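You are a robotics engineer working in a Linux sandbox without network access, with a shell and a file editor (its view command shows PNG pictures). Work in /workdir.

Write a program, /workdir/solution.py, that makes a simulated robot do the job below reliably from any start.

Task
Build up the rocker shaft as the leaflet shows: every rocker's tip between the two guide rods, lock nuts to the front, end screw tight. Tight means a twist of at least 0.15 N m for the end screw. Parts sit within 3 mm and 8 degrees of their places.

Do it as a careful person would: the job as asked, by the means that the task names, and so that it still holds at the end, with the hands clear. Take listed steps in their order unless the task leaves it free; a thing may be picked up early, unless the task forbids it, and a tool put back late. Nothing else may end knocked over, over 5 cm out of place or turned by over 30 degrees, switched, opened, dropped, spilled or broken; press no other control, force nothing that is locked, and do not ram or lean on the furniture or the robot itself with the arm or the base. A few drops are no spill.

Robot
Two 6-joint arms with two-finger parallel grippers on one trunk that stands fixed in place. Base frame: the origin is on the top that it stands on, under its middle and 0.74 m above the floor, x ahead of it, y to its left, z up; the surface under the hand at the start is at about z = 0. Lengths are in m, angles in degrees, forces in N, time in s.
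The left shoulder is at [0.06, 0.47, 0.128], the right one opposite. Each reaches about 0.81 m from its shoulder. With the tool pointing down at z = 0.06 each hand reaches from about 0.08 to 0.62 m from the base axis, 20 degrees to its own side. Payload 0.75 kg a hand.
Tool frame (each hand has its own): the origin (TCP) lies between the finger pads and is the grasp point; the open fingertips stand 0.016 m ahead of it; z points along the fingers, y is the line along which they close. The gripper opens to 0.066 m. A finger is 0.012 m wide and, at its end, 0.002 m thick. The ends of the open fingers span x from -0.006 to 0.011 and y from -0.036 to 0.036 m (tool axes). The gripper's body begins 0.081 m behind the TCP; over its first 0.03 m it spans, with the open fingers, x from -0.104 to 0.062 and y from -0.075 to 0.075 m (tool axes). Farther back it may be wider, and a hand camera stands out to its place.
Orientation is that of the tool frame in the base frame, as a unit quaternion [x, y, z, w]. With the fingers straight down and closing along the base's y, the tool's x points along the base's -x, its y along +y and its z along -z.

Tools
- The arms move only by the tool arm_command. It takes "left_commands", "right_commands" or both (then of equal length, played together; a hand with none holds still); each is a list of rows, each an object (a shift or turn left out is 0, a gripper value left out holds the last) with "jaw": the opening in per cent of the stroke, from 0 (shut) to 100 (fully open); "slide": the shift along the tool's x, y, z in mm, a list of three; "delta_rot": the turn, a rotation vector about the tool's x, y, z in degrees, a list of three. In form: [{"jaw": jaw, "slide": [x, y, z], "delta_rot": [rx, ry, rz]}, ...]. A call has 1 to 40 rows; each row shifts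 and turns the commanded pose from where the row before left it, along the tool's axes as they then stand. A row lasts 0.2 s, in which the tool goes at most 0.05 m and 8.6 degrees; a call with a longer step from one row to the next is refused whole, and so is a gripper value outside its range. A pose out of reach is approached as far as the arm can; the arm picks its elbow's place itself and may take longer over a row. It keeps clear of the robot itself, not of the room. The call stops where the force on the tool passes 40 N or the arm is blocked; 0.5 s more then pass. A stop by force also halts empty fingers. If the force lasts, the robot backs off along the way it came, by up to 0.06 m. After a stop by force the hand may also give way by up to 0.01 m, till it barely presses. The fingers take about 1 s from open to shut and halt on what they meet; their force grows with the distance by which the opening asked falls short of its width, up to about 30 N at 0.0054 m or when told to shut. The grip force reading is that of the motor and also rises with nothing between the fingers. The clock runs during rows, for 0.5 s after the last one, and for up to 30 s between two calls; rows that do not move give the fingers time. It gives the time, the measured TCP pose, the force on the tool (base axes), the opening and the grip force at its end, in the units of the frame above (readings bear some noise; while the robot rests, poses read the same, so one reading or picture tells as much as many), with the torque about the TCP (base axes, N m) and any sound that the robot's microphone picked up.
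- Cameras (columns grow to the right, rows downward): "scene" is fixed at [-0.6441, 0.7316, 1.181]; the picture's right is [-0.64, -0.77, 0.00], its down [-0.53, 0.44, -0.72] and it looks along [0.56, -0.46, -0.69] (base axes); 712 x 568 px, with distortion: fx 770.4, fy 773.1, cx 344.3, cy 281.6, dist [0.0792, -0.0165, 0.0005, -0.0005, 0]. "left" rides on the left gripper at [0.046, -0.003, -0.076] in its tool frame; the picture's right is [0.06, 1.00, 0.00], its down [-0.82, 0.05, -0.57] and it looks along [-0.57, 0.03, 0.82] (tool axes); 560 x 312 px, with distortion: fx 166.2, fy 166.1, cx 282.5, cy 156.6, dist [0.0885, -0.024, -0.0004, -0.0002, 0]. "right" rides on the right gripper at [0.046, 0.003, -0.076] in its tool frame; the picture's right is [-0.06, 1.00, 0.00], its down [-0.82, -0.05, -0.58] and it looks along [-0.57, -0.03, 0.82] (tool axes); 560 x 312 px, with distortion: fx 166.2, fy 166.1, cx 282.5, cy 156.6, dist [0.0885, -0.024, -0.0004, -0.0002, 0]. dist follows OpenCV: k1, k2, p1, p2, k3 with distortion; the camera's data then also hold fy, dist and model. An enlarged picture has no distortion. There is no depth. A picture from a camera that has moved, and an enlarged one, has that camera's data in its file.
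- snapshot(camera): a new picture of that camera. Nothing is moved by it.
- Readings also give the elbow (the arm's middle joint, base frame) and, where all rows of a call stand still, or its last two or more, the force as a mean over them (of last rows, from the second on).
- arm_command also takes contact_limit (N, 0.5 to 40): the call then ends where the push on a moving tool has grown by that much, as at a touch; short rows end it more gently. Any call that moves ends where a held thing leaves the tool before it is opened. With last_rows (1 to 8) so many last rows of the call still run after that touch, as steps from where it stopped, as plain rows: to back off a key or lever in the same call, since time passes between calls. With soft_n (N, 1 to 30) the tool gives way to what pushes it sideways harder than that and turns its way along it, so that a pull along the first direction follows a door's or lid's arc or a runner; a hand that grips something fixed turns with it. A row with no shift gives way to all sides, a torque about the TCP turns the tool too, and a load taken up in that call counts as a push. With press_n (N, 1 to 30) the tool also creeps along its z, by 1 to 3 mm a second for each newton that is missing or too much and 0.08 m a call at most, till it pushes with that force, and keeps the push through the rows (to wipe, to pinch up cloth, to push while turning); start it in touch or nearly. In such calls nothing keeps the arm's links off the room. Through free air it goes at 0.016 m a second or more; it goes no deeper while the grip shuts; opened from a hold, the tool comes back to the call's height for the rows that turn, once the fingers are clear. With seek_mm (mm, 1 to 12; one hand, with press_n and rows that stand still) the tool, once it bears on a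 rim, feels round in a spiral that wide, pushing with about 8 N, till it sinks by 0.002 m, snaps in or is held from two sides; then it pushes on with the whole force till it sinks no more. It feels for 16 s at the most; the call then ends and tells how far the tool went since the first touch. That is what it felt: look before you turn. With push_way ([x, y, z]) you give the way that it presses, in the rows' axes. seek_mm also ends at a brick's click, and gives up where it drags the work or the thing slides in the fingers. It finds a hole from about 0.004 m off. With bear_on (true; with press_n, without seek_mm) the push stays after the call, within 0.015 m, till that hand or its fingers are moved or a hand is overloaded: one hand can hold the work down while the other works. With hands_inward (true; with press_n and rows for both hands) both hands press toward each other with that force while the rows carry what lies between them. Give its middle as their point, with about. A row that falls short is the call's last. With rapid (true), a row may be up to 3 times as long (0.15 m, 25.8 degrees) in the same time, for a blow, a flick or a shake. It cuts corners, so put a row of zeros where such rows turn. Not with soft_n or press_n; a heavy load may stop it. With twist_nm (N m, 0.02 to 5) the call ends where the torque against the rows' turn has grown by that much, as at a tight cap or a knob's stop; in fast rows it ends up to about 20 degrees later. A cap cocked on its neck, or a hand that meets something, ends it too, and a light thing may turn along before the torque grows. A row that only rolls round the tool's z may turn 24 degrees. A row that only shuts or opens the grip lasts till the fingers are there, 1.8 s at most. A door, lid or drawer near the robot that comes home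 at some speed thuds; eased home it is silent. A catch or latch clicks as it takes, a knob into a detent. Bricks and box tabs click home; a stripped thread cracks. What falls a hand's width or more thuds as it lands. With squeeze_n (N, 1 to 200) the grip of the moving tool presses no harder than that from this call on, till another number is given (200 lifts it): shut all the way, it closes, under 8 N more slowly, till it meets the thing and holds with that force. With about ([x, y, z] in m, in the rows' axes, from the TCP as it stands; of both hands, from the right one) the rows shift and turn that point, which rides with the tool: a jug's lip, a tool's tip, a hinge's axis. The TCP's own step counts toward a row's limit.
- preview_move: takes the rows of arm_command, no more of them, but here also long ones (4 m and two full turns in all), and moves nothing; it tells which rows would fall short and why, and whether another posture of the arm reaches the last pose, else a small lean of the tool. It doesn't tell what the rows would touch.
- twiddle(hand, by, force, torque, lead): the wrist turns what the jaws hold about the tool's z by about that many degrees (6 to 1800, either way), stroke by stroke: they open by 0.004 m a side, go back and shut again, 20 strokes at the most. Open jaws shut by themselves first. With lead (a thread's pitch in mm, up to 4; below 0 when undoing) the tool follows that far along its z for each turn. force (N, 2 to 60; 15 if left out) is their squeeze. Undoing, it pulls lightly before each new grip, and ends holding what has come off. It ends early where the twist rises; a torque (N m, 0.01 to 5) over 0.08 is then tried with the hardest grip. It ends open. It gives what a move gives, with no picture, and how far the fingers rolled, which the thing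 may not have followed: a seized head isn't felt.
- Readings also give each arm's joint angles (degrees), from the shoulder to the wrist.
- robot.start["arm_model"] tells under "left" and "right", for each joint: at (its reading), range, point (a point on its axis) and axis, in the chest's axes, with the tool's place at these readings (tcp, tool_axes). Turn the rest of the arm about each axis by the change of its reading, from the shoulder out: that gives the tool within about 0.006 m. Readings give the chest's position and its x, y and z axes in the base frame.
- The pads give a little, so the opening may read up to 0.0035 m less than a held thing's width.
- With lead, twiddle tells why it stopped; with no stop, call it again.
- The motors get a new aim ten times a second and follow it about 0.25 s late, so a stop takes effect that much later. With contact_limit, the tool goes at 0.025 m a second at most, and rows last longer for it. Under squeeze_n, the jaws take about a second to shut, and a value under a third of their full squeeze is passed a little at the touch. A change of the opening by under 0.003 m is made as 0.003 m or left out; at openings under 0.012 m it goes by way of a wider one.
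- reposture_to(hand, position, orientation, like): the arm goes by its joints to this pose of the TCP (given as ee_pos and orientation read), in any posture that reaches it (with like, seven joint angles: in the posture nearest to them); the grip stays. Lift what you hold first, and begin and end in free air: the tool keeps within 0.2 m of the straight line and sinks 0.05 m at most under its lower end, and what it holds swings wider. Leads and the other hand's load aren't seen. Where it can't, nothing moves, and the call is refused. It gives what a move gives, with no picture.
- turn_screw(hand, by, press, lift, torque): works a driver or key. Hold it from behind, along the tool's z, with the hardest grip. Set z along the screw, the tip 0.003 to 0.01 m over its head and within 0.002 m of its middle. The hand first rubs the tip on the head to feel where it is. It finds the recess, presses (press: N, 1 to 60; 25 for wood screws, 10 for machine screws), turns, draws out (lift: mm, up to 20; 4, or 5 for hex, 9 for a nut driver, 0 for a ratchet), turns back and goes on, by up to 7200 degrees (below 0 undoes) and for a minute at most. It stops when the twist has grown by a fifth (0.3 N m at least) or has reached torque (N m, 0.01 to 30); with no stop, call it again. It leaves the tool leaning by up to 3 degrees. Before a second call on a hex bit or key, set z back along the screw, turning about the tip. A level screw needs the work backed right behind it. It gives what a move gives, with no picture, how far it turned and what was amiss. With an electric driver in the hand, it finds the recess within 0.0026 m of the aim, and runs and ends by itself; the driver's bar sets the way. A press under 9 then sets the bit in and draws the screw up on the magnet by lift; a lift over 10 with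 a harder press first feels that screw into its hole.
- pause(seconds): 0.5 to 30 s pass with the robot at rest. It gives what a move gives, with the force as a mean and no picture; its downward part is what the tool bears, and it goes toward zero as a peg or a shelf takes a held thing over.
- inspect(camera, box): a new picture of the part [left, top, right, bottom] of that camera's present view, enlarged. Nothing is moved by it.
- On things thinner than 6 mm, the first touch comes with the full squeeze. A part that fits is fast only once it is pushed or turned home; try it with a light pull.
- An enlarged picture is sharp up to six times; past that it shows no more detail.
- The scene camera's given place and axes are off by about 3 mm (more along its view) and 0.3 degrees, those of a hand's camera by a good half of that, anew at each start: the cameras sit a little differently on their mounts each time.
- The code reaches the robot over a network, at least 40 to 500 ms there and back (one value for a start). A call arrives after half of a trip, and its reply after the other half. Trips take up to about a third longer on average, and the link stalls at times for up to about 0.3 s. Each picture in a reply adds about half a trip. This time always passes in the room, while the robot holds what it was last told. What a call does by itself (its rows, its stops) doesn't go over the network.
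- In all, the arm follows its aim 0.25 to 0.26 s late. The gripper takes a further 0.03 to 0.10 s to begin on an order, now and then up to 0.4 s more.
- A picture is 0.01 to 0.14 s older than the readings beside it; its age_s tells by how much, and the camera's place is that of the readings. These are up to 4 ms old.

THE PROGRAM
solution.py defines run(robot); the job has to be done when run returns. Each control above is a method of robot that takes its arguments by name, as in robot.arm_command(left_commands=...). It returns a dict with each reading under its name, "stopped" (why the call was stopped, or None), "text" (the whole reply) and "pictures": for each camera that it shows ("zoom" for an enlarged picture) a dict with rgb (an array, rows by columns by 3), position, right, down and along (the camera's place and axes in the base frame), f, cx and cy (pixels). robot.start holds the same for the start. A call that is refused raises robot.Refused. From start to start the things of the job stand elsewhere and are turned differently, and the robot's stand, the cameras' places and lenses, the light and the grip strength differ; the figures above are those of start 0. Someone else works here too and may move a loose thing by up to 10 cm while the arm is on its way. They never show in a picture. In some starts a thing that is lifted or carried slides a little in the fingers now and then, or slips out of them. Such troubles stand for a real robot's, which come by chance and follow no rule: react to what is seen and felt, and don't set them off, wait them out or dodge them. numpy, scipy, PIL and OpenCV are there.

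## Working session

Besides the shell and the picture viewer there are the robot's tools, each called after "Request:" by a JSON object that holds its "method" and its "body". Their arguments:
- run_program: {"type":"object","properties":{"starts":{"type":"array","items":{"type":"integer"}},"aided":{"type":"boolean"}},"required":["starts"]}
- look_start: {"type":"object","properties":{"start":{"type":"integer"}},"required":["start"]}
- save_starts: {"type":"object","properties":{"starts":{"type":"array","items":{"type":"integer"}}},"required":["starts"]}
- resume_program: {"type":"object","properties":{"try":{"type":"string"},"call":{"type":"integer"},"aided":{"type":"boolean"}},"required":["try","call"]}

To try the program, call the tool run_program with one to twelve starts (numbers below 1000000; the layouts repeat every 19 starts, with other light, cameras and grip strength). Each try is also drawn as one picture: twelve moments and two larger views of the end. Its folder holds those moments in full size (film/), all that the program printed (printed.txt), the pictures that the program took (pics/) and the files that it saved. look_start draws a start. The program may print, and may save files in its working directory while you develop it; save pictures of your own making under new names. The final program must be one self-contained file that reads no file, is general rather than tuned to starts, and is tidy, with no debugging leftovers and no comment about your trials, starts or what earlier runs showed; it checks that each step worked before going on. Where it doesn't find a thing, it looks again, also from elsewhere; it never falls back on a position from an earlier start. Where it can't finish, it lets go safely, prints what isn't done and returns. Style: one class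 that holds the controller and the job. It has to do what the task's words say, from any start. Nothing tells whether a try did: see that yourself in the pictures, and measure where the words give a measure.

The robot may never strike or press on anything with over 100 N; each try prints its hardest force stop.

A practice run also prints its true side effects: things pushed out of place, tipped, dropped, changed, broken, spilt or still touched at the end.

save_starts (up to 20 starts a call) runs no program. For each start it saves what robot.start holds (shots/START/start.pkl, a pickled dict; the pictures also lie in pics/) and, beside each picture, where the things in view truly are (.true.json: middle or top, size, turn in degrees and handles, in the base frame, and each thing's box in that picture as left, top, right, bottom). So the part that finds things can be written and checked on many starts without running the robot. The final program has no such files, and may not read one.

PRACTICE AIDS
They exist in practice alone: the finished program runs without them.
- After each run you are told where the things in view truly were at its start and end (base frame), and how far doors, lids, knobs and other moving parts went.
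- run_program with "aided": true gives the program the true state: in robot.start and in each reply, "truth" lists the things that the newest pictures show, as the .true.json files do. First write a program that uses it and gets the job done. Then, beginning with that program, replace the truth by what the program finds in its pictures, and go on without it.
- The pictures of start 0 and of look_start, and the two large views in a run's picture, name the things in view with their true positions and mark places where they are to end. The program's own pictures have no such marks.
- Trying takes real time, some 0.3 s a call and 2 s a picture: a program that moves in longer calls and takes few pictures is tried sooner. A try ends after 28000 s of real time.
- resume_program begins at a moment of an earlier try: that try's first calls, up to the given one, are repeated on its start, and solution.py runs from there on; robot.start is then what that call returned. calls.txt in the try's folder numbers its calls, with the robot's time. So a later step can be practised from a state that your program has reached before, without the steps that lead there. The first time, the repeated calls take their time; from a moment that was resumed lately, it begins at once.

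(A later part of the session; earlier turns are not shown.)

Request:
{"method": "run_program", "body": {"starts": [112,113,114,115,116,117,118,119,120,121,122,123], "aided": true}}

```text
start 112: the program ran to its end; ended at 1246 s after 787 calls; force stops 0; side effects: none; picture: runs/042_start112/film.png
truly, at the start (base frame, m): thrust collar middle [0.162, -0.062, 0.005], turned -107.0 degrees; exhaust rocker middle [0.089, 0.305, 0.008], turned -60.0 degrees; shaft pedestal middle [0.095, -0.142, 0.01], turned -122.0 degrees; intake rocker middle [0.047, 0.182, 0.008], turned -92.0 degrees; spacer sleeve middle [0.131, -0.215, 0.01], turned -107.0 degrees; intake rocker middle [0.326, 0.09, 0.008], turned -91.0 degrees; shaft pedestal middle [0.318, -0.04, 0.01], turned -78.0 degrees; exhaust rocker middle [0.185, 0.303, 0.008], turned -109.0 degrees; spacer sleeve middle [0.236, -0.177, 0.01], turned -82.0 degrees; exhaust rocker middle [0.316, 0.323, 0.008], turned -91.0 degrees; shaft pedestal middle [0.334, -0.116, 0.01], turned -75.0 degrees; intake rocker middle [0.411, 0.076, 0.008], turned -129.0 degrees; thrust collar middle [0.239, -0.061, 0.005], turned -91.0 degrees; shaft end cap middle [0.184, -0.131, 0.006], turned -105.0 degrees; end screw middle [0.193, -0.317, 0.031], turned -76.0 degrees; hex key middle [0.261, -0.3, 0.048], turned -76.0 degrees
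truly, at the end (base frame, m): thrust collar middle [0.2, 0.055, 0.247], turned -165.0 degrees; exhaust rocker middle [0.199, 0.049, 0.198], turned -89.0 degrees; shaft pedestal middle [0.207, 0.055, 0.216], turned -90.0 degrees; intake rocker middle [0.199, 0.049, 0.234], turned -90.0 degrees; spacer sleeve middle [0.2, 0.055, 0.18], turned 103.0 degrees; intake rocker middle [0.199, 0.049, 0.09], turned -85.0 degrees; shaft pedestal middle [0.207, 0.055, 0.144], turned -91.0 degrees; exhaust rocker middle [0.199, 0.049, 0.162], turned -91.0 degrees; spacer sleeve middle [0.2, 0.055, 0.108], turned 120.0 degrees; exhaust rocker middle [0.199, 0.049, 0.054], turned -92.0 degrees; shaft pedestal middle [0.207, 0.055, 0.072], turned -91.0 degrees; intake rocker middle [0.199, 0.049, 0.126], turned -92.0 degrees; thrust collar middle [0.2, 0.056, 0.041], turned 179.0 degrees; shaft end cap middle [0.2, 0.055, 0.259], turned 118.0 degrees; end screw middle [0.2, 0.055, 0.26], turned 81.0 degrees; hex key middle [0.262, -0.302, 0.048], turned 103.0 degrees
8] F=[2.6, 1.2, 2.0] T=[-0.08, 0.16, 0.01] w=23.3 g=7.3
[779 t=1230 v217]  nudge z 19.0 err [-0.39  0.11 -1.49 -0.19 -0.31 -0.54] F=[2.9, 1.6, 2.5] T=[-0.1, 0.08, 0.0] w=23.3 g=7.0
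[780 t=1231 v217]  nudge z 12.5 err [-1.31  0.59 -1.45  0.01  0.34 -0.11] F=[1.4, 2.5, 3.0] T=[-0.01, 0.24, -0.07] w=23.3 g=7.4
[781 t=1232 v217]  nudge z 6.0 err [-0.35  0.12 -0.53 -0.24 -0.23 -0.48] F=[2.0, 1.1, 4.8] T=[-0.13, 0.11, -0.04] w=23.3 g=7.1
[782 t=1234 v217]  jaws 36 F=[1.0, -0.3, 0.2] T=[-0.11, -0.02, -0.01] w=36.3 g=0.0
[783 t=1236 v217]  slide [ 307.49 -330.18  115.8 ] err [-0.06  0.24 -2.33  0.16 -0.02  0.03] F=[-9.7, -1.6, -0.1] T=[0.16, -0.19, -0.05] w=36.3 g=0.0
[784 t=1236 v218]  track key ok p [ 262.66 -299.02    5.75] axis [ 0.6  -0.21] yaw 104.8 agree 0.71   jig [201.36  56.28]
[784 t=1236 v218]  track block ok p [ 262.6 -298.9   -0. ] axis [0. 0.] yaw -76.2 agree 1.00   jig [201.36  56.28]
The rocker shaft is built up and its end screw is tight.
[784 t=1236 v218] MARK clear_hands

start 113: the program ran to its end; ended at 1404 s after 909 calls; force stops 0; side effects: none; picture: runs/042_start113/film.png
truly, at the start (base frame, m): thrust collar middle [0.223, -0.099, 0.005], turned -67.0 degrees; exhaust rocker middle [0.025, 0.166, 0.008], turned -57.0 degrees; shaft pedestal middle [-0.013, -0.084, 0.01], turned -81.0 degrees; intake rocker middle [0.101, 0.134, 0.008], turned -89.0 degrees; spacer sleeve middle [0.016, -0.259, 0.01], turned -79.0 degrees; intake rocker middle [0.164, 0.146, 0.008], turned -91.0 degrees; shaft pedestal middle [0.099, -0.194, 0.01], turned -92.0 degrees; exhaust rocker middle [0.102, 0.285, 0.008], turned -93.0 degrees; spacer sleeve middle [0.297, -0.133, 0.01], turned -68.0 degrees; exhaust rocker middle [0.222, 0.293, 0.008], turned -66.0 degrees; shaft pedestal middle [0.168, -0.2, 0.01], turned -96.0 degrees; intake rocker middle [0.329, 0.025, 0.008], turned -130.0 degrees; thrust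 collar middle [0.247, -0.014, 0.005], turned -65.0 degrees; shaft end cap middle [0.336, -0.248, 0.006], turned -62.0 degrees; end screw middle [0.158, -0.325, 0.031], turned -115.0 degrees; leaflet middle [0.437, 0.367, 0.133], turned -85.0 degrees
truly, at the end (base frame, m): thrust collar middle [0.15, 0.005, 0.041], turned -180.0 degrees; exhaust rocker middle [0.149, -0.001, 0.198], turned -90.0 degrees; shaft pedestal middle [0.157, 0.005, 0.216], turned -90.0 degrees; intake rocker middle [0.149, -0.001, 0.126], turned -90.0 degrees; spacer sleeve middle [0.15, 0.005, 0.18], turned -150.0 degrees; intake rocker middle [0.149, -0.001, 0.09], turned -91.0 degrees; shaft pedestal middle [0.157, 0.005, 0.072], turned -91.0 degrees; exhaust rocker middle [0.149, -0.001, 0.162], turned -85.0 degrees; spacer sleeve middle [0.15, 0.005, 0.108], turned 163.0 degrees; exhaust rocker middle [0.148, -0.001, 0.054], turned -95.0 degrees; shaft pedestal middle [0.157, 0.005, 0.144], turned -92.0 degrees; intake rocker middle [0.149, -0.001, 0.234], turned -91.0 degrees; thrust collar middle [0.15, 0.005, 0.247], turned -142.0 degrees; shaft end cap middle [0.15, 0.005, 0.259], turned -105.0 degrees; end screw middle [0.15, 0.005, 0.26], turned 132.0 degrees; hex key middle [0.22, -0.354, 0.048], turned -115.0 degrees
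F=[2.3, 2.6, 4.4] T=[0.02, 0.23, 0.08] w=15.4 g=8.0
[901 t=1392 v249]  nudge z 19.0 err [-0.03  0.71 -0.46  0.56  0.45 -0.31] F=[0.3, 0.0, 3.5] T=[-0.05, 0.05, 0.04] w=15.4 g=7.1
[902 t=1394 v249]  nudge z 12.5 err [-0.42 -0.49 -0.76  0.65 -0.2  -0.95] F=[-2.5, 0.3, 2.5] T=[-0.12, 0.04, -0.16] w=15.4 g=7.7
[903 t=1395 v249]  nudge z 6.0 err [ 0.41  1.29  0.67  0.42  0.25 -0.79] F=[0.9, 1.7, 3.8] T=[-0.03, 0.18, 0.04] w=15.4 g=7.9
[904 t=1396 v249]  jaws 36 F=[-1.9, -1.3, -1.3] T=[0.05, -0.12, 0.04] w=35.3 g=0.1
[905 t=1399 v249]  slide [ 230.54 -326.11  129.42] err [-0.03 -0.41  0.1  -0.07  0.22 -0.1 ] F=[-5.0, -7.1, -2.8] T=[0.1, -0.17, -0.04] w=35.3 g=0.1
[906 t=1399 v250]  track key ok p [ 219.3  -351.21    5.51] axis [0.03 0.4 ] yaw -114.4 agree 0.97   jig [147.41   6.59]
[906 t=1399 v250]  track block ok p [ 219.43 -351.19   -0.  ] axis [0. 0.] yaw -114.1 agree 0.95   jig [147.41   6.59]
The rocker shaft is built up and its end screw is tight.
[906 t=1399 v250] MARK clear_hands

start 114: the program ran to its end; ended at 1451 s after 814 calls; force stops 0; side effects: none; picture: runs/042_start114/film.png
truly, at the start (base frame, m): thrust collar middle [0.092, -0.115, 0.005], turned -106.0 degrees; exhaust rocker middle [0.027, 0.161, 0.008], turned -78.0 degrees; shaft pedestal middle [-0.002, -0.153, 0.01], turned -91.0 degrees; intake rocker middle [0.095, 0.197, 0.008], turned -89.0 degrees; spacer sleeve middle [0.152, -0.199, 0.01], turned -124.0 degrees; intake rocker middle [0.164, 0.143, 0.008], turned -89.0 degrees; shaft pedestal middle [0.06, -0.195, 0.01], turned -99.0 degrees; exhaust rocker middle [0.149, 0.26, 0.008], turned -91.0 degrees; spacer sleeve middle [0.098, -0.273, 0.01], turned -121.0 degrees; exhaust rocker middle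 [0.205, 0.29, 0.008], turned -98.0 degrees; shaft pedestal middle [0.255, -0.082, 0.01], turned -72.0 degrees; intake rocker middle [0.28, 0.03, 0.008], turned -67.0 degrees; thrust collar middle [0.177, -0.123, 0.005], turned -93.0 degrees; shaft end cap middle [0.275, -0.158, 0.006], turned -105.0 degrees; end screw middle [0.261, -0.342, 0.031], turned -78.0 degrees; hex key middle [0.329, -0.328, 0.048], turned -78.0 degrees
truly, at the end (base frame, m): thrust collar middle [0.15, 0.005, 0.247], turned -151.0 degrees; exhaust rocker middle [0.149, -0.001, 0.198], turned -90.0 degrees; shaft pedestal middle [0.157, 0.005, 0.216], turned -90.0 degrees; intake rocker middle [0.149, -0.001, 0.234], turned -90.0 degrees; spacer sleeve middle [0.15, 0.005, 0.108], turned 90.0 degrees; intake rocker middle [0.149, -0.001, 0.126], turned -86.0 degrees; shaft pedestal middle [0.157, 0.005, 0.144], turned -93.0 degrees; exhaust rocker middle [0.149, -0.001, 0.162], turned -86.0 degrees; spacer sleeve middle [0.15, 0.005, 0.18], turned 120.0 degrees; exhaust rocker middle [0.148, -0.001, 0.054], turned -94.0 degrees; shaft pedestal middle [0.157, 0.005, 0.072], turned -90.0 degrees; intake rocker middle [0.149, -0.001, 0.09], turned -86.0 degrees; shaft end cap middle [0.15, 0.005, 0.259], turned -152.0 degrees; end screw middle [0.15, 0.005, 0.26], turned -163.0 degrees; hex key middle [0.328, -0.327, 0.048], turned -75.0 degrees; leaflet middle [0.411, 0.36, 0.133], turned -87.0 degrees
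.8, 1.0, 3.3] T=[-0.2, 0.08, -0.08] w=23.2 g=6.1
[806 t=1437 v232]  nudge z 19.0 err [ 1.37  1.06 -0.41  0.69 -0.95 -0.85] F=[0.7, 0.5, 2.5] T=[-0.06, 0.03, -0.1] w=23.2 g=5.9
[807 t=1438 v232]  nudge z 12.5 err [ 0.45  0.25 -0.72  0.09 -0.52 -1.05] F=[0.4, -1.4, 3.7] T=[-0.19, 0.03, -0.06] w=23.2 g=6.2
[808 t=1440 v232]  nudge z 6.0 err [ 0.72  1.32 -0.36  0.35 -0.77 -1.21] F=[1.0, 0.6, 2.6] T=[-0.06, 0.13, -0.1] w=23.2 g=5.4
[809 t=1441 v232]  jaws 36 F=[-1.9, -0.5, 3.5] T=[-0.08, -0.03, -0.02] w=36.2 g=0.1
[810 t=1444 v232]  slide [ 351.41 -284.23  116.33] err [ 0.64  0.96 -0.47 -0.14  0.08 -0.3 ] F=[-7.9, -7.7, -0.7] T=[0.03, -0.09, 0.08] w=36.2 g=0.0
[811 t=1444 v233]  track key ok p [ 325.23 -328.29    5.12] axis [ 0.3  -0.15] yaw -77.1 agree 0.71   jig [149.12   5.59]
[811 t=1444 v233]  track block ok p [ 325.6  -328.36    0.  ] axis [-0. -0.] yaw -78.8 agree 0.98   jig [149.12   5.59]
The rocker shaft is built up and its end screw is tight.
[811 t=1444 v233] MARK clear_hands

start 115: the program ran to its end; ended at 1390 s after 837 calls; force stops 0; side effects: none; picture: runs/042_start115/film.png
truly, at the start (base frame, m): thrust collar middle [0.105, 0.004, 0.005], turned -87.0 degrees; exhaust rocker middle [0.01, 0.254, 0.008], turned -65.0 degrees; shaft pedestal middle [0.087, -0.11, 0.01], turned -109.0 degrees; intake rocker middle [0.083, 0.174, 0.008], turned -84.0 degrees; spacer sleeve middle [0.11, -0.242, 0.01], turned -79.0 degrees; intake rocker middle [0.328, 0.086, 0.008], turned -100.0 degrees; shaft pedestal middle [0.294, -0.04, 0.01], turned -126.0 degrees; exhaust rocker middle [0.201, 0.325, 0.008], turned -76.0 degrees; spacer sleeve middle [0.314, -0.121, 0.01], turned -103.0 degrees; exhaust rocker middle [0.203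, 0.199, 0.008], turned -74.0 degrees; shaft pedestal middle [0.412, -0.058, 0.01], turned -95.0 degrees; intake rocker middle [0.286, 0.227, 0.008], turned -57.0 degrees; thrust collar middle [0.185, -0.079, 0.005], turned -107.0 degrees; shaft end cap middle [0.184, -0.155, 0.006], turned -71.0 degrees; end screw middle [0.272, -0.281, 0.031], turned -112.0 degrees; hex key middle [0.337, -0.307, 0.048], turned -112.0 degrees
truly, at the end (base frame, m): thrust collar middle [0.2, 0.055, 0.247], turned -166.0 degrees; exhaust rocker middle [0.199, 0.049, 0.198], turned -90.0 degrees; shaft pedestal middle [0.207, 0.055, 0.216], turned -89.0 degrees; intake rocker middle [0.199, 0.049, 0.234], turned -90.0 degrees; spacer sleeve middle [0.2, 0.055, 0.18], turned 137.0 degrees; intake rocker middle [0.199, 0.049, 0.09], turned -85.0 degrees; shaft pedestal middle [0.207, 0.055, 0.144], turned -90.0 degrees; exhaust rocker middle [0.199, 0.049, 0.162], turned -89.0 degrees; spacer sleeve middle [0.2, 0.055, 0.108], turned 127.0 degrees; exhaust rocker middle [0.198, 0.049, 0.054], turned -94.0 degrees; shaft pedestal middle [0.206, 0.055, 0.072], turned -94.0 degrees; intake rocker middle [0.199, 0.049, 0.126], turned -86.0 degrees; thrust collar middle [0.2, 0.055, 0.041], turned 180.0 degrees; shaft end cap middle [0.2, 0.055, 0.259], turned 130.0 degrees; end screw middle [0.2, 0.055, 0.26], turned -74.0 degrees; hex key middle [0.34, -0.305, 0.048], turned 72.0 degrees
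] F=[1.8, 4.6, 0.0] T=[0.06, 0.04, -0.25] w=23.2 g=7.3
[829 t=1372 v223]  nudge z 19.0 err [-0.61  0.12 -1.04  0.3  -2.59 -0.09] F=[0.0, 0.3, 2.4] T=[-0.04, 0.05, 0.07] w=23.2 g=6.6
[830 t=1374 v223]  nudge z 12.5 err [ 0.32  0.14 -0.81  0.94 -3.18 -0.23] F=[-1.3, -1.4, -1.2] T=[0.08, 0.02, 0.07] w=23.2 g=7.5
[831 t=1375 v223]  nudge z 6.0 err [-0.56 -0.26 -1.43  1.01 -3.65  0.12] F=[0.9, -2.2, -0.4] T=[0.08, -0.03, 0.12] w=23.2 g=7.4
[832 t=1376 v223]  jaws 36 F=[0.3, 0.7, 1.8] T=[-0.03, 0.01, -0.07] w=36.1 g=0.1
[833 t=1379 v223]  slide [ 298.07 -327.19  119.39] err [-0.16  0.6  -0.52  0.1   0.19  0.07] F=[5.0, 5.3, -0.6] T=[-0.01, -0.03, -0.1] w=36.1 g=0.0
[834 t=1379 v224]  track key ok p [ 338.54 -303.15    4.13] axis [1.48 1.28] yaw 69.7 agree 0.84   jig [200.55  59.04]
[834 t=1379 v224]  track block ok p [ 339.32 -302.06    0.01] axis [0. 0.] yaw -111.4 agree 0.83   jig [200.55  59.04]
The rocker shaft is built up and its end screw is tight.
[834 t=1379 v224] MARK clear_hands

start 116: the program ran to its end; ended at 1260 s after 824 calls; force stops 0; side effects: none; picture: runs/042_start116/film.png
truly, at the start (base frame, m): thrust collar middle [0.133, -0.034, 0.005], turned -85.0 degrees; exhaust rocker middle [0.09, 0.133, 0.008], turned -112.0 degrees; shaft pedestal middle [0.175, -0.196, 0.01], turned -98.0 degrees; intake rocker middle [0.194, 0.178, 0.008], turned -69.0 degrees; spacer sleeve middle [0.203, -0.257, 0.01], turned -76.0 degrees; intake rocker middle [0.264, 0.137, 0.008], turned -95.0 degrees; shaft pedestal middle [0.359, -0.108, 0.01], turned -70.0 degrees; exhaust rocker middle [0.153, 0.283, 0.008], turned -53.0 degrees; spacer sleeve middle [0.253, -0.205, 0.01], turned -121.0 degrees; exhaust rocker middle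 [0.313, 0.286, 0.008], turned -105.0 degrees; shaft pedestal middle [0.357, -0.183, 0.01], turned -128.0 degrees; intake rocker middle [0.439, 0.091, 0.008], turned -98.0 degrees; thrust collar middle [0.265, -0.138, 0.005], turned -69.0 degrees; shaft end cap middle [0.34, -0.279, 0.006], turned -88.0 degrees; end screw middle [0.207, -0.34, 0.031], turned -124.0 degrees; hex key middle [0.265, -0.379, 0.048], turned -124.0 degrees
truly, at the end (base frame, m): thrust collar middle [0.25, 0.005, 0.247], turned -103.0 degrees; exhaust rocker middle [0.249, -0.001, 0.054], turned -85.0 degrees; shaft pedestal middle [0.257, 0.005, 0.216], turned -90.0 degrees; intake rocker middle [0.249, -0.001, 0.126], turned -85.0 degrees; spacer sleeve middle [0.25, 0.005, 0.108], turned 149.0 degrees; intake rocker middle [0.249, -0.001, 0.09], turned -85.0 degrees; shaft pedestal middle [0.257, 0.005, 0.072], turned -90.0 degrees; exhaust rocker middle [0.249, -0.001, 0.198], turned -90.0 degrees; spacer sleeve middle [0.25, 0.005, 0.18], turned 90.0 degrees; exhaust rocker middle [0.249, -0.001, 0.162], turned -88.0 degrees; shaft pedestal middle [0.257, 0.005, 0.144], turned -93.0 degrees; intake rocker middle [0.249, -0.001, 0.234], turned -90.0 degrees; thrust collar middle [0.25, 0.005, 0.041], turned -180.0 degrees; shaft end cap middle [0.25, 0.005, 0.259], turned -179.0 degrees; end screw middle [0.25, 0.005, 0.26], turned 106.0 degrees; hex key middle [0.264, -0.376, 0.048], turned -125.0 degrees
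5, -1.7, 1.9] T=[-0.1, 0.05, 0.02] w=23.3 g=6.8
[815 t=1239 v229]  nudge z 19.0 err [ 0.2  -0.46  0.45 -0.2  -0.02 -0.08] F=[1.3, 2.8, 1.6] T=[-0.09, 0.07, -0.01] w=23.3 g=7.0
[816 t=1240 v229]  nudge z 12.5 err [ 0.1  -0.16 -0.13  0.28  0.01  0.11] F=[-0.6, 0.3, 4.2] T=[-0.11, 0.13, -0.02] w=23.3 g=6.8
[817 t=1241 v229]  nudge z 6.0 err [-0.09 -0.32 -0.56  0.61 -0.15  0.37] F=[-0.3, 0.9, 2.3] T=[-0.13, 0.15, 0.04] w=23.3 g=7.0
[818 t=1242 v229]  jaws 36 F=[-2.1, -1.2, 1.8] T=[0.14, 0.08, 0.09] w=36.3 g=0.1
[819 t=1245 v229]  slide [ 256.96 -325.08  113.83] err [-0.55  0.52  0.45  0.13 -0.15  0.09] F=[-3.6, -7.8, -0.5] T=[0.14, -0.15, 0.05] w=36.3 g=0.1
[820 t=1245 v230]  track key ok p [ 261.32 -380.92    5.73] axis [-0.85  0.55] yaw -124.3 agree 0.65   jig [249.78   2.75]
[820 t=1245 v230]  track block ok p [ 260.7  -381.06    0.  ] axis [ 0. -0.] yaw -124.0 agree 0.89   jig [249.78   2.75]
The rocker shaft is built up and its end screw is tight.
[820 t=1245 v230] MARK clear_hands

start 117: the program ran to its end; ended at 1378 s after 790 calls; force stops 0; side effects: none; picture: runs/042_start117/film.png
truly, at the start (base frame, m): thrust collar middle [0.213, -0.132, 0.005], turned -77.0 degrees; exhaust rocker middle [0.091, 0.326, 0.008], turned -54.0 degrees; shaft pedestal middle [0.08, -0.073, 0.01], turned -89.0 degrees; intake rocker middle [0.053, 0.108, 0.008], turned -84.0 degrees; spacer sleeve middle [0.014, -0.163, 0.01], turned -68.0 degrees; intake rocker middle [0.332, 0.072, 0.008], turned -76.0 degrees; shaft pedestal middle [0.326, -0.069, 0.01], turned -62.0 degrees; exhaust rocker middle [0.196, 0.32, 0.008], turned -75.0 degrees; spacer sleeve middle [0.315, -0.163, 0.01], turned -90.0 degrees; exhaust rocker middle [0.356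, 0.264, 0.008], turned -112.0 degrees; shaft pedestal middle [0.392, -0.12, 0.01], turned -93.0 degrees; intake rocker middle [0.177, 0.208, 0.008], turned -72.0 degrees; thrust collar middle [0.209, -0.066, 0.005], turned -57.0 degrees; shaft end cap middle [0.164, -0.262, 0.006], turned -107.0 degrees; end screw middle [0.246, -0.285, 0.031], turned -79.0 degrees; hex key middle [0.314, -0.271, 0.048], turned -79.0 degrees
truly, at the end (base frame, m): thrust collar middle [0.2, 0.055, 0.041], turned 148.0 degrees; exhaust rocker middle [0.199, 0.049, 0.198], turned -89.0 degrees; shaft pedestal middle [0.207, 0.055, 0.216], turned -90.0 degrees; intake rocker middle [0.199, 0.049, 0.234], turned -90.0 degrees; spacer sleeve middle [0.2, 0.055, 0.18], turned -142.0 degrees; intake rocker middle [0.199, 0.049, 0.09], turned -88.0 degrees; shaft pedestal middle [0.207, 0.055, 0.072], turned -92.0 degrees; exhaust rocker middle [0.199, 0.049, 0.162], turned -86.0 degrees; spacer sleeve middle [0.2, 0.055, 0.108], turned 153.0 degrees; exhaust rocker middle [0.199, 0.049, 0.054], turned -85.0 degrees; shaft pedestal middle [0.207, 0.055, 0.144], turned -92.0 degrees; intake rocker middle [0.199, 0.049, 0.126], turned -87.0 degrees; thrust collar middle [0.2, 0.055, 0.247], turned -140.0 degrees; shaft end cap middle [0.2, 0.055, 0.259], turned 104.0 degrees; end screw middle [0.2, 0.055, 0.261], turned 61.0 degrees; screw block middle [0.28, -0.279, 0.018], turned -79.0 degrees
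56.73 269.09] axis [0. 0.] yaw 74.6 agree 0.23   jig [201.15  56.73]
[781 t=1365 v234] MISHAP the key is not in the screw ['tighten', 'find_standing_key']
Trying again: the key is not in the screw
[783 t=1367 v235]  track key GONE p [201.15  56.73 269.14] axis [0. 0.] yaw 74.6 agree 0.27   jig [201.15  56.73]
[783 t=1367 v235] MISHAP the key is not in the screw ['tighten', 'find_standing_key']
Trying again: the key is not in the screw
[785 t=1369 v236]  track key GONE p [201.15  56.73 269.19] axis [0. 0.] yaw 74.6 agree 0.25   jig [201.15  56.73]
[785 t=1369 v236] MISHAP the key is not in the screw ['tighten', 'find_standing_key']
Trying again: the key is not in the screw
[787 t=1370 v237]  track key GONE p [201.15  56.73 269.24] axis [0. 0.] yaw 74.6 agree 0.22   jig [201.15  56.73]
[787 t=1370 v237] MISHAP the key is not in the screw ['tighten', 'find_standing_key']
Stopped: the key is not in the screw. Not done: tightening, putting the key back.
[787 t=1370 v237] MARK clear_hands

start 118: the program ran to its end; ended at 1359 s after 850 calls; force stops 0; side effects: none; picture: runs/042_start118/film.png
truly, at the start (base frame, m): thrust collar middle [0.103, -0.089, 0.005], turned -122.0 degrees; exhaust rocker middle [0.019, 0.247, 0.008], turned -86.0 degrees; shaft pedestal middle [0.036, -0.175, 0.01], turned -72.0 degrees; intake rocker middle [0.094, 0.061, 0.008], turned -120.0 degrees; spacer sleeve middle [0.195, -0.185, 0.01], turned -100.0 degrees; intake rocker middle [0.19, 0.146, 0.008], turned -69.0 degrees; shaft pedestal middle [0.293, -0.112, 0.01], turned -73.0 degrees; exhaust rocker middle [0.202, 0.26, 0.008], turned -93.0 degrees; spacer sleeve middle [0.119, -0.288, 0.01], turned -60.0 degrees; exhaust rocker middle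 [0.321, 0.255, 0.008], turned -119.0 degrees; shaft pedestal middle [0.41, -0.081, 0.01], turned -68.0 degrees; intake rocker middle [0.281, 0.141, 0.008], turned -73.0 degrees; thrust collar middle [0.324, -0.019, 0.005], turned -89.0 degrees; shaft end cap middle [0.404, -0.142, 0.006], turned -83.0 degrees; end screw middle [0.214, -0.359, 0.031], turned -90.0 degrees; hex key middle [0.284, -0.359, 0.048], turned -90.0 degrees
truly, at the end (base frame, m): thrust collar middle [0.2, 0.005, 0.247], turned -167.0 degrees; exhaust rocker middle [0.199, -0.001, 0.198], turned -90.0 degrees; shaft pedestal middle [0.207, 0.005, 0.216], turned -90.0 degrees; intake rocker middle [0.199, -0.001, 0.09], turned -85.0 degrees; spacer sleeve middle [0.2, 0.005, 0.108], turned 120.0 degrees; intake rocker middle [0.199, -0.001, 0.234], turned -90.0 degrees; shaft pedestal middle [0.207, 0.005, 0.144], turned -93.0 degrees; exhaust rocker middle [0.199, -0.001, 0.162], turned -87.0 degrees; spacer sleeve middle [0.2, 0.005, 0.18], turned 156.0 degrees; exhaust rocker middle [0.199, -0.001, 0.054], turned -87.0 degrees; shaft pedestal middle [0.206, 0.005, 0.072], turned -94.0 degrees; intake rocker middle [0.199, -0.001, 0.126], turned -86.0 degrees; thrust collar middle [0.2, 0.005, 0.041], turned -178.0 degrees; shaft end cap middle [0.2, 0.005, 0.259], turned -163.0 degrees; end screw middle [0.2, 0.005, 0.26], turned -176.0 degrees; hex key middle [0.284, -0.361, 0.048], turned -92.0 degrees
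5] F=[1.8, 0.6, 3.6] T=[-0.11, 0.2, 0.02] w=23.4 g=5.4
[842 t=1343 v229]  nudge z 19.0 err [ 0.39 -0.06 -0.31 -0.32 -0.9   1.06] F=[0.0, 0.8, 2.8] T=[0.02, 0.08, 0.03] w=23.4 g=6.2
[843 t=1344 v229]  nudge z 12.5 err [ 0.88  0.09  0.65 -0.08 -0.36  1.56] F=[4.4, 0.6, 1.4] T=[-0.06, 0.2, 0.01] w=23.4 g=5.8
[844 t=1345 v229]  nudge z 6.0 err [ 0.36  0.35 -0.57  0.03 -0.34  1.4 ] F=[0.2, 1.4, 4.1] T=[0.06, 0.2, -0.06] w=23.4 g=5.3
[845 t=1346 v229]  jaws 36 F=[-2.5, 2.2, 2.9] T=[0.02, 0.13, -0.12] w=36.5 g=0.1
[846 t=1349 v229]  slide [ 313.89 -403.26  113.9 ] err [ 1.04  0.56 -0.06  0.1  -0.38  0.15] F=[-7.2, 1.4, -0.1] T=[0.13, -0.22, -0.02] w=36.5 g=0.0
[847 t=1349 v230]  track key ok p [ 280.82 -358.55    6.09] axis [0.3  0.37] yaw -90.8 agree 0.66   jig [199.47   6.26]
[847 t=1349 v230]  track block ok p [ 281.43 -358.21    0.02] axis [-0.01  0.  ] yaw -90.8 agree 1.00   jig [199.47   6.26]
The rocker shaft is built up and its end screw is tight.
[847 t=1349 v230] MARK clear_hands

start 119: the program ran to its end; ended at 1387 s after 858 calls; force stops 0; side effects: none; picture: runs/042_start119/film.png
truly, at the start (base frame, m): exhaust rocker middle [0.05, 0.207, 0.008], turned -88.0 degrees; shaft pedestal middle [0.106, -0.2, 0.01], turned -97.0 degrees; intake rocker middle [0.079, 0.09, 0.008], turned -73.0 degrees; spacer sleeve middle [0.237, -0.202, 0.01], turned -67.0 degrees; intake rocker middle [0.178, 0.148, 0.008], turned -72.0 degrees; shaft pedestal middle [0.304, -0.076, 0.01], turned -102.0 degrees; exhaust rocker middle [0.197, 0.25, 0.008], turned -119.0 degrees; spacer sleeve middle [0.328, -0.196, 0.01], turned -121.0 degrees; exhaust rocker middle [0.291, 0.295, 0.008], turned -105.0 degrees; shaft pedestal middle [0.385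, -0.149, 0.01], turned -94.0 degrees; intake rocker middle [0.275, 0.159, 0.008], turned -84.0 degrees; thrust collar middle [0.218, -0.131, 0.005], turned -81.0 degrees; shaft end cap middle [0.228, -0.319, 0.006], turned -76.0 degrees; end screw middle [0.079, -0.323, 0.031], turned -109.0 degrees; hex key middle [0.145, -0.345, 0.048], turned -109.0 degrees; leaflet middle [0.495, 0.303, 0.133], turned -107.0 degrees
truly, at the end (base frame, m): thrust collar middle [0.2, 0.005, 0.247], turned 178.0 degrees; exhaust rocker middle [0.199, -0.001, 0.198], turned -89.0 degrees; shaft pedestal middle [0.207, 0.005, 0.216], turned -90.0 degrees; intake rocker middle [0.199, -0.001, 0.234], turned -90.0 degrees; spacer sleeve middle [0.2, 0.005, 0.108], turned -179.0 degrees; intake rocker middle [0.199, -0.001, 0.126], turned -85.0 degrees; shaft pedestal middle [0.207, 0.005, 0.144], turned -91.0 degrees; exhaust rocker middle [0.199, -0.001, 0.162], turned -90.0 degrees; spacer sleeve middle [0.2, 0.005, 0.18], turned 106.0 degrees; exhaust rocker middle [0.198, -0.001, 0.054], turned -95.0 degrees; shaft pedestal middle [0.207, 0.005, 0.072], turned -92.0 degrees; intake rocker middle [0.199, -0.001, 0.09], turned -86.0 degrees; thrust collar middle [0.2, 0.005, 0.041], turned -180.0 degrees; shaft end cap middle [0.2, 0.005, 0.259], turned -50.0 degrees; end screw middle [0.2, 0.005, 0.26], turned -39.0 degrees; hex key middle [0.146, -0.347, 0.048], turned -110.0 degrees
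[1.5, -0.9, 3.8] T=[-0.14, 0.1, 0.13] w=23.4 g=6.9
[850 t=1374 v241]  nudge z 19.0 err [-0.06  0.09  0.3   0.47 -0.4   1.39] F=[-0.3, 0.5, 3.1] T=[-0.15, 0.08, 0.01] w=23.4 g=7.6
[851 t=1376 v241]  nudge z 12.5 err [-0.24 -0.3  -0.34  0.13 -0.03  1.61] F=[0.9, 2.5, 2.7] T=[-0.12, 0.08, -0.01] w=23.4 g=7.3
[852 t=1377 v241]  nudge z 6.0 err [ 0.06  0.18 -0.55  0.62 -0.31  1.82] F=[0.8, 1.8, 3.4] T=[-0.14, 0.12, 0.01] w=23.4 g=7.2
[853 t=1378 v241]  jaws 36 F=[0.2, 0.6, 3.4] T=[-0.03, 0.17, -0.01] w=36.4 g=0.1
[854 t=1380 v241]  slide [ 194.14 -302.56  109.39] err [-0.13  0.1  -0.11  0.03 -0.01 -0.02] F=[-7.5, -5.6, 0.4] T=[0.18, -0.13, 0.01] w=36.4 g=0.0
[855 t=1380 v242]  track key ok p [ 146.38 -342.77    5.72] axis [ 0.49 -0.6 ] yaw -110.6 agree 0.54   jig [200.03   7.41]
[855 t=1380 v242]  track block ok p [ 145.94 -342.79   -0.01] axis [-0.  0.] yaw -108.6 agree 0.99   jig [200.03   7.41]
The rocker shaft is built up and its end screw is tight.
[855 t=1380 v242] MARK clear_hands

start 120: the program ran to its end; ended at 1536 s after 826 calls; force stops 0; side effects: none; picture: runs/042_start120/film.png
truly, at the start (base frame, m): thrust collar middle [0.152, -0.074, 0.005], turned -118.0 degrees; exhaust rocker middle [0.136, 0.313, 0.008], turned -122.0 degrees; shaft pedestal middle [0.081, -0.128, 0.01], turned -71.0 degrees; intake rocker middle [0.071, 0.117, 0.008], turned -83.0 degrees; spacer sleeve middle [0.028, -0.212, 0.01], turned -69.0 degrees; intake rocker middle [0.311, 0.098, 0.008], turned -87.0 degrees; shaft pedestal middle [0.219, -0.126, 0.01], turned -93.0 degrees; exhaust rocker middle [0.214, 0.274, 0.008], turned -101.0 degrees; spacer sleeve middle [0.31, -0.128, 0.01], turned -111.0 degrees; exhaust rocker middle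 [0.311, 0.327, 0.008], turned -103.0 degrees; shaft pedestal middle [0.293, -0.059, 0.01], turned -66.0 degrees; intake rocker middle [0.285, 0.199, 0.008], turned -89.0 degrees; thrust collar middle [0.21, -0.074, 0.005], turned -90.0 degrees; shaft end cap middle [0.356, -0.18, 0.006], turned -105.0 degrees; end screw middle [0.112, -0.312, 0.031], turned -60.0 degrees; hex key middle [0.173, -0.277, 0.048], turned -60.0 degrees
truly, at the end (base frame, m): thrust collar middle [0.2, 0.055, 0.247], turned -166.0 degrees; exhaust rocker middle [0.199, 0.049, 0.198], turned -90.0 degrees; shaft pedestal middle [0.207, 0.055, 0.216], turned -90.0 degrees; intake rocker middle [0.198, 0.049, 0.234], turned -92.0 degrees; spacer sleeve middle [0.2, 0.055, 0.18], turned 179.0 degrees; intake rocker middle [0.199, 0.049, 0.09], turned -86.0 degrees; shaft pedestal middle [0.207, 0.055, 0.144], turned -89.0 degrees; exhaust rocker middle [0.199, 0.049, 0.054], turned -87.0 degrees; spacer sleeve middle [0.2, 0.055, 0.108], turned 122.0 degrees; exhaust rocker middle [0.199, 0.049, 0.162], turned -85.0 degrees; shaft pedestal middle [0.206, 0.055, 0.072], turned -94.0 degrees; intake rocker middle [0.199, 0.049, 0.126], turned -89.0 degrees; thrust collar middle [0.2, 0.056, 0.041], turned -120.0 degrees; shaft end cap middle [0.2, 0.055, 0.259], turned 120.0 degrees; end screw middle [0.2, 0.055, 0.26], turned 165.0 degrees; hex key middle [0.172, -0.276, 0.048], turned 123.0 degrees
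F=[0.0, -1.4, 2.0] T=[0.1, -0.07, -0.07] w=23.2 g=7.1
[818 t=1521 v224]  nudge z 19.0 err [ 0.09  0.58 -0.47  0.07 -0.38  0.4 ] F=[-0.4, 1.7, 1.8] T=[-0.14, 0.0, -0.02] w=23.2 g=7.1
[819 t=1523 v224]  nudge z 12.5 err [ 0.5   2.13  0.44  0.94 -0.7   0.5 ] F=[0.1, -1.6, 3.2] T=[-0.09, -0.12, -0.01] w=23.2 g=7.4
[820 t=1524 v224]  nudge z 6.0 err [ 0.57  0.38 -0.96  0.71 -0.91  0.18] F=[1.0, -1.4, 2.4] T=[-0.19, 0.02, 0.0] w=23.2 g=7.3
[821 t=1525 v224]  jaws 36 F=[-0.6, -1.3, 2.8] T=[-0.07, 0.17, -0.03] w=36.2 g=0.0
[822 t=1528 v224]  slide [ 173.07 -219.08  115.27] err [ 0.5   0.37  0.31  0.04  0.02 -0.17] F=[-2.6, -7.9, 0.3] T=[0.13, -0.12, -0.02] w=36.2 g=0.1
[823 t=1528 v225]  track key ok p [ 165.35 -273.84    5.2 ] axis [0.02 0.22] yaw 121.2 agree 0.68   jig [195.4  57. ]
[823 t=1528 v225]  track block ok p [ 165.47 -274.23   -0.  ] axis [-0. -0.] yaw -60.1 agree 0.99   jig [195.4  57. ]
The rocker shaft is built up and its end screw is tight.
[823 t=1528 v225] MARK clear_hands

start 121: the program ran to its end; ended at 1195 s after 733 calls; force stops 0; side effects: none; picture: runs/042_start121/film.png
truly, at the start (base frame, m): thrust collar middle [0.097, -0.033, 0.005], turned -120.0 degrees; exhaust rocker middle [0.124, 0.127, 0.008], turned -63.0 degrees; shaft pedestal middle [0.143, -0.201, 0.01], turned -114.0 degrees; intake rocker middle [0.2, 0.155, 0.008], turned -93.0 degrees; spacer sleeve middle [0.088, -0.121, 0.01], turned -106.0 degrees; intake rocker middle [0.267, 0.147, 0.008], turned -75.0 degrees; shaft pedestal middle [0.264, -0.183, 0.01], turned -77.0 degrees; exhaust rocker middle [0.211, 0.269, 0.008], turned -80.0 degrees; spacer sleeve middle [0.167, -0.272, 0.01], turned -98.0 degrees; exhaust rocker middle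 [0.334, 0.253, 0.008], turned -87.0 degrees; shaft pedestal middle [0.431, -0.16, 0.01], turned -104.0 degrees; intake rocker middle [0.342, 0.09, 0.008], turned -79.0 degrees; thrust collar middle [0.368, -0.086, 0.005], turned -73.0 degrees; shaft end cap middle [0.415, -0.227, 0.006], turned -56.0 degrees; end screw middle [0.257, -0.327, 0.031], turned -95.0 degrees; hex key middle [0.327, -0.332, 0.048], turned -95.0 degrees
truly, at the end (base frame, m): thrust collar middle [0.25, 0.005, 0.247], turned -180.0 degrees; exhaust rocker middle [0.249, -0.001, 0.198], turned -89.0 degrees; shaft pedestal middle [0.257, 0.005, 0.144], turned -92.0 degrees; intake rocker middle [0.249, -0.001, 0.126], turned -85.0 degrees; spacer sleeve middle [0.25, 0.005, 0.18], turned 163.0 degrees; intake rocker middle [0.249, -0.001, 0.234], turned -90.0 degrees; shaft pedestal middle [0.257, 0.005, 0.216], turned -89.0 degrees; exhaust rocker middle [0.249, -0.001, 0.162], turned -90.0 degrees; spacer sleeve middle [0.25, 0.005, 0.108], turned 120.0 degrees; exhaust rocker middle [0.249, -0.001, 0.054], turned -86.0 degrees; shaft pedestal middle [0.257, 0.005, 0.072], turned -91.0 degrees; intake rocker middle [0.249, -0.001, 0.09], turned -87.0 degrees; thrust collar middle [0.25, 0.005, 0.041], turned -142.0 degrees; shaft end cap middle [0.25, 0.005, 0.259], turned 170.0 degrees; end screw middle [0.25, 0.005, 0.26], turned 92.0 degrees; hex key middle [0.329, -0.333, 0.048], turned -93.0 degrees
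] F=[0.4, 2.2, 3.3] T=[-0.08, -0.01, -0.08] w=15.6 g=6.7
[725 t=1179 v207]  nudge z 19.0 err [ 0.01  0.87 -0.06  0.42 -0.21 -0.12] F=[3.5, 0.4, 3.2] T=[-0.06, 0.0, 0.18] w=15.6 g=7.1
[726 t=1180 v207]  nudge z 12.5 err [-0.2   0.32  0.42 -0.17 -0.53 -0.84] F=[1.2, 0.1, 1.6] T=[-0.02, 0.08, 0.06] w=15.6 g=6.4
[727 t=1181 v207]  nudge z 6.0 err [-0.83  0.31 -0.79  0.29 -0.58 -1.55] F=[-0.6, -2.4, 3.1] T=[0.09, 0.1, 0.11] w=15.6 g=6.9
[728 t=1182 v207]  jaws 36 F=[2.2, -0.4, 2.7] T=[-0.05, 0.03, 0.04] w=35.4 g=0.1
[729 t=1185 v207]  slide [ 328.84 -358.75  128.28] err [ 0.09 -0.28  0.48 -0.36 -0.01  0.01] F=[-0.9, 1.0, -6.6] T=[0.06, -0.13, -0.06] w=35.4 g=0.1
[730 t=1185 v208]  track key ok p [ 329.78 -329.97    5.5 ] axis [ 0.19 -0.55] yaw -92.8 agree 0.97   jig [252.84   7.37]
[730 t=1185 v208]  track block ok p [ 329.76 -329.79    0.  ] axis [0. 0.] yaw -94.8 agree 0.96   jig [252.84   7.37]
The rocker shaft is built up and its end screw is tight.
[730 t=1185 v208] MARK clear_hands

start 122: the program ran to its end; ended at 1213 s after 816 calls; force stops 0; side effects: none; picture: runs/042_start122/film.png
truly, at the start (base frame, m): thrust collar middle [0.098, -0.053, 0.005], turned -98.0 degrees; exhaust rocker middle [0.025, 0.186, 0.008], turned -122.0 degrees; shaft pedestal middle [0.054, -0.144, 0.01], turned -107.0 degrees; intake rocker middle [0.12, 0.154, 0.008], turned -122.0 degrees; spacer sleeve middle [0.233, -0.133, 0.01], turned -63.0 degrees; intake rocker middle [0.227, 0.184, 0.008], turned -90.0 degrees; shaft pedestal middle [0.335, -0.065, 0.01], turned -56.0 degrees; exhaust rocker middle [0.093, 0.296, 0.008], turned -88.0 degrees; spacer sleeve middle [0.33, -0.125, 0.01], turned -113.0 degrees; exhaust rocker middle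 [0.181, 0.33, 0.008], turned -120.0 degrees; shaft pedestal middle [0.425, -0.026, 0.01], turned -125.0 degrees; intake rocker middle [0.283, 0.222, 0.008], turned -100.0 degrees; thrust collar middle [0.326, 0.017, 0.005], turned -94.0 degrees; shaft end cap middle [0.231, -0.208, 0.006], turned -70.0 degrees; end screw middle [0.086, -0.277, 0.031], turned -115.0 degrees; leaflet middle [0.449, 0.325, 0.133], turned -98.0 degrees
truly, at the end (base frame, m): thrust collar middle [0.2, 0.056, 0.041], turned -150.0 degrees; exhaust rocker middle [0.198, 0.05, 0.162], turned -95.0 degrees; shaft pedestal middle [0.207, 0.055, 0.216], turned -91.0 degrees; intake rocker middle [0.198, 0.05, 0.126], turned -93.0 degrees; spacer sleeve middle [0.2, 0.055, 0.108], turned 150.0 degrees; intake rocker middle [0.199, 0.049, 0.234], turned -91.0 degrees; shaft pedestal middle [0.207, 0.055, 0.072], turned -90.0 degrees; exhaust rocker middle [0.199, 0.049, 0.198], turned -90.0 degrees; spacer sleeve middle [0.2, 0.055, 0.18], turned 105.0 degrees; exhaust rocker middle [0.199, 0.049, 0.054], turned -85.0 degrees; shaft pedestal middle [0.207, 0.055, 0.144], turned -93.0 degrees; intake rocker middle [0.199, 0.049, 0.09], turned -85.0 degrees; thrust collar middle [0.2, 0.055, 0.247], turned 14.0 degrees; shaft end cap middle [0.2, 0.054, 0.259], turned 149.0 degrees; end screw middle [0.2, 0.055, 0.26], turned 105.0 degrees; hex key middle [0.149, -0.308, 0.048], turned -117.0 degrees
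, 0.1, 0.0] T=[-0.01, 0.16, -0.03] w=23.2 g=7.7
[808 t=1197 v214]  nudge z 19.0 err [ 0.89  0.46  0.38 -0.01 -0.44 -0.2 ] F=[-0.9, -1.9, 2.2] T=[0.12, 0.08, 0.04] w=23.2 g=7.1
[809 t=1198 v214]  nudge z 12.5 err [ 0.36  0.31 -0.72  0.07 -0.71 -0.78] F=[-1.2, -1.0, 2.4] T=[0.05, 0.17, -0.08] w=23.2 g=6.6
[810 t=1200 v214]  nudge z 6.0 err [ 0.32  1.1  -1.24  0.1  -0.08 -1.22] F=[2.1, -0.6, 4.4] T=[-0.01, 0.15, 0.02] w=23.2 g=7.2
[811 t=1201 v214]  jaws 36 F=[-2.4, 1.0, 0.0] T=[0.03, -0.13, -0.14] w=36.2 g=0.0
[812 t=1204 v214]  slide [ 171.15 -347.35  119.63] err [ 0.24  0.35  0.32  0.05 -0.26  0.25] F=[-2.1, 1.8, -5.2] T=[-0.01, -0.05, -0.24] w=36.2 g=0.1
[813 t=1204 v215]  track key ok p [ 150.67 -305.92    4.58] axis [ 0.18 -0.19] yaw -115.8 agree 0.64   jig [199.94  55.08]
[813 t=1204 v215]  track block ok p [ 151.61 -305.34    0.  ] axis [0. 0.] yaw -114.3 agree 0.88   jig [199.94  55.08]
The rocker shaft is built up and its end screw is tight.
[813 t=1204 v215] MARK clear_hands

start 123: the program ran to its end; ended at 1172 s after 753 calls; force stops 0; side effects: none; picture: runs/042_start123/film.png
truly, at the start (base frame, m): thrust collar middle [0.083, -0.021, 0.005], turned -63.0 degrees; exhaust rocker middle [0.102, 0.169, 0.008], turned -97.0 degrees; shaft pedestal middle [0.104, -0.113, 0.01], turned -82.0 degrees; intake rocker middle [0.135, 0.067, 0.008], turned -114.0 degrees; spacer sleeve middle [0.204, -0.217, 0.01], turned -91.0 degrees; intake rocker middle [0.194, 0.187, 0.008], turned -76.0 degrees; shaft pedestal middle [0.341, -0.131, 0.01], turned -75.0 degrees; exhaust rocker middle [0.242, 0.294, 0.008], turned -97.0 degrees; spacer sleeve middle [0.386, -0.194, 0.01], turned -105.0 degrees; exhaust rocker middle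 [0.259, 0.191, 0.008], turned -94.0 degrees; shaft pedestal middle [0.441, -0.112, 0.01], turned -91.0 degrees; intake rocker middle [0.391, 0.042, 0.008], turned -105.0 degrees; thrust collar middle [0.359, -0.062, 0.005], turned -123.0 degrees; shaft end cap middle [0.388, -0.252, 0.006], turned -76.0 degrees; end screw middle [0.27, -0.364, 0.031], turned -61.0 degrees; hex key middle [0.331, -0.33, 0.048], turned -61.0 degrees
truly, at the end (base frame, m): thrust collar middle [0.25, 0.005, 0.247], turned -128.0 degrees; exhaust rocker middle [0.249, -0.001, 0.198], turned -90.0 degrees; shaft pedestal middle [0.257, 0.005, 0.216], turned -88.0 degrees; intake rocker middle [0.249, -0.001, 0.126], turned -89.0 degrees; spacer sleeve middle [0.25, 0.005, 0.108], turned 118.0 degrees; intake rocker middle [0.249, -0.001, 0.234], turned -90.0 degrees; shaft pedestal middle [0.257, 0.004, 0.072], turned -93.0 degrees; exhaust rocker middle [0.249, -0.001, 0.162], turned -90.0 degrees; spacer sleeve middle [0.25, 0.005, 0.18], turned 123.0 degrees; exhaust rocker middle [0.248, -0.001, 0.054], turned -94.0 degrees; shaft pedestal middle [0.257, 0.005, 0.144], turned -94.0 degrees; intake rocker middle [0.249, -0.001, 0.09], turned -86.0 degrees; thrust collar middle [0.25, 0.005, 0.041], turned 180.0 degrees; shaft end cap middle [0.25, 0.005, 0.259], turned 148.0 degrees; end screw middle [0.25, 0.005, 0.26], turned -8.0 degrees; hex key middle [0.331, -0.33, 0.048], turned -62.0 degrees
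[1.6, 4.1, 1.4] T=[0.01, 0.04, -0.16] w=15.5 g=7.0
[745 t=1160 v197]  nudge z 19.0 err [ 0.87  0.41 -0.69  0.17 -0.46  2.13] F=[-0.4, -0.1, 3.4] T=[0.12, -0.01, 0.2] w=15.5 g=6.6
[746 t=1161 v197]  nudge z 12.5 err [ 0.04 -0.33 -0.46 -0.28 -0.97  0.78] F=[1.7, 2.7, 2.7] T=[-0.11, -0.01, -0.17] w=15.5 g=6.8
[747 t=1162 v197]  nudge z 6.0 err [ 0.08  0.04  0.32  0.41 -0.85  1.11] F=[1.7, 1.0, 3.6] T=[-0.05, 0.16, -0.01] w=15.5 g=6.9
[748 t=1163 v197]  jaws 36 F=[1.9, 1.4, 3.6] T=[-0.05, 0.16, -0.05] w=35.5 g=0.2
[749 t=1166 v197]  slide [ 310.73 -303.32  122.6 ] err [-0.36  0.39 -0.19  0.19  0.02 -0.04] F=[-0.5, -2.3, -5.8] T=[0.14, -0.17, 0.0] w=35.5 g=0.1
[750 t=1166 v198]  track key ok p [ 323.11 -329.35    5.48] axis [-0.28  0.21] yaw -62.3 agree 1.00   jig [244.23   4.78]
[750 t=1166 v198]  track block ok p [ 323.39 -329.47   -0.01] axis [-0.  0.] yaw -61.2 agree 0.95   jig [244.23   4.78]
The rocker shaft is built up and its end screw is tight.
[750 t=1166 v198] MARK clear_hands
```

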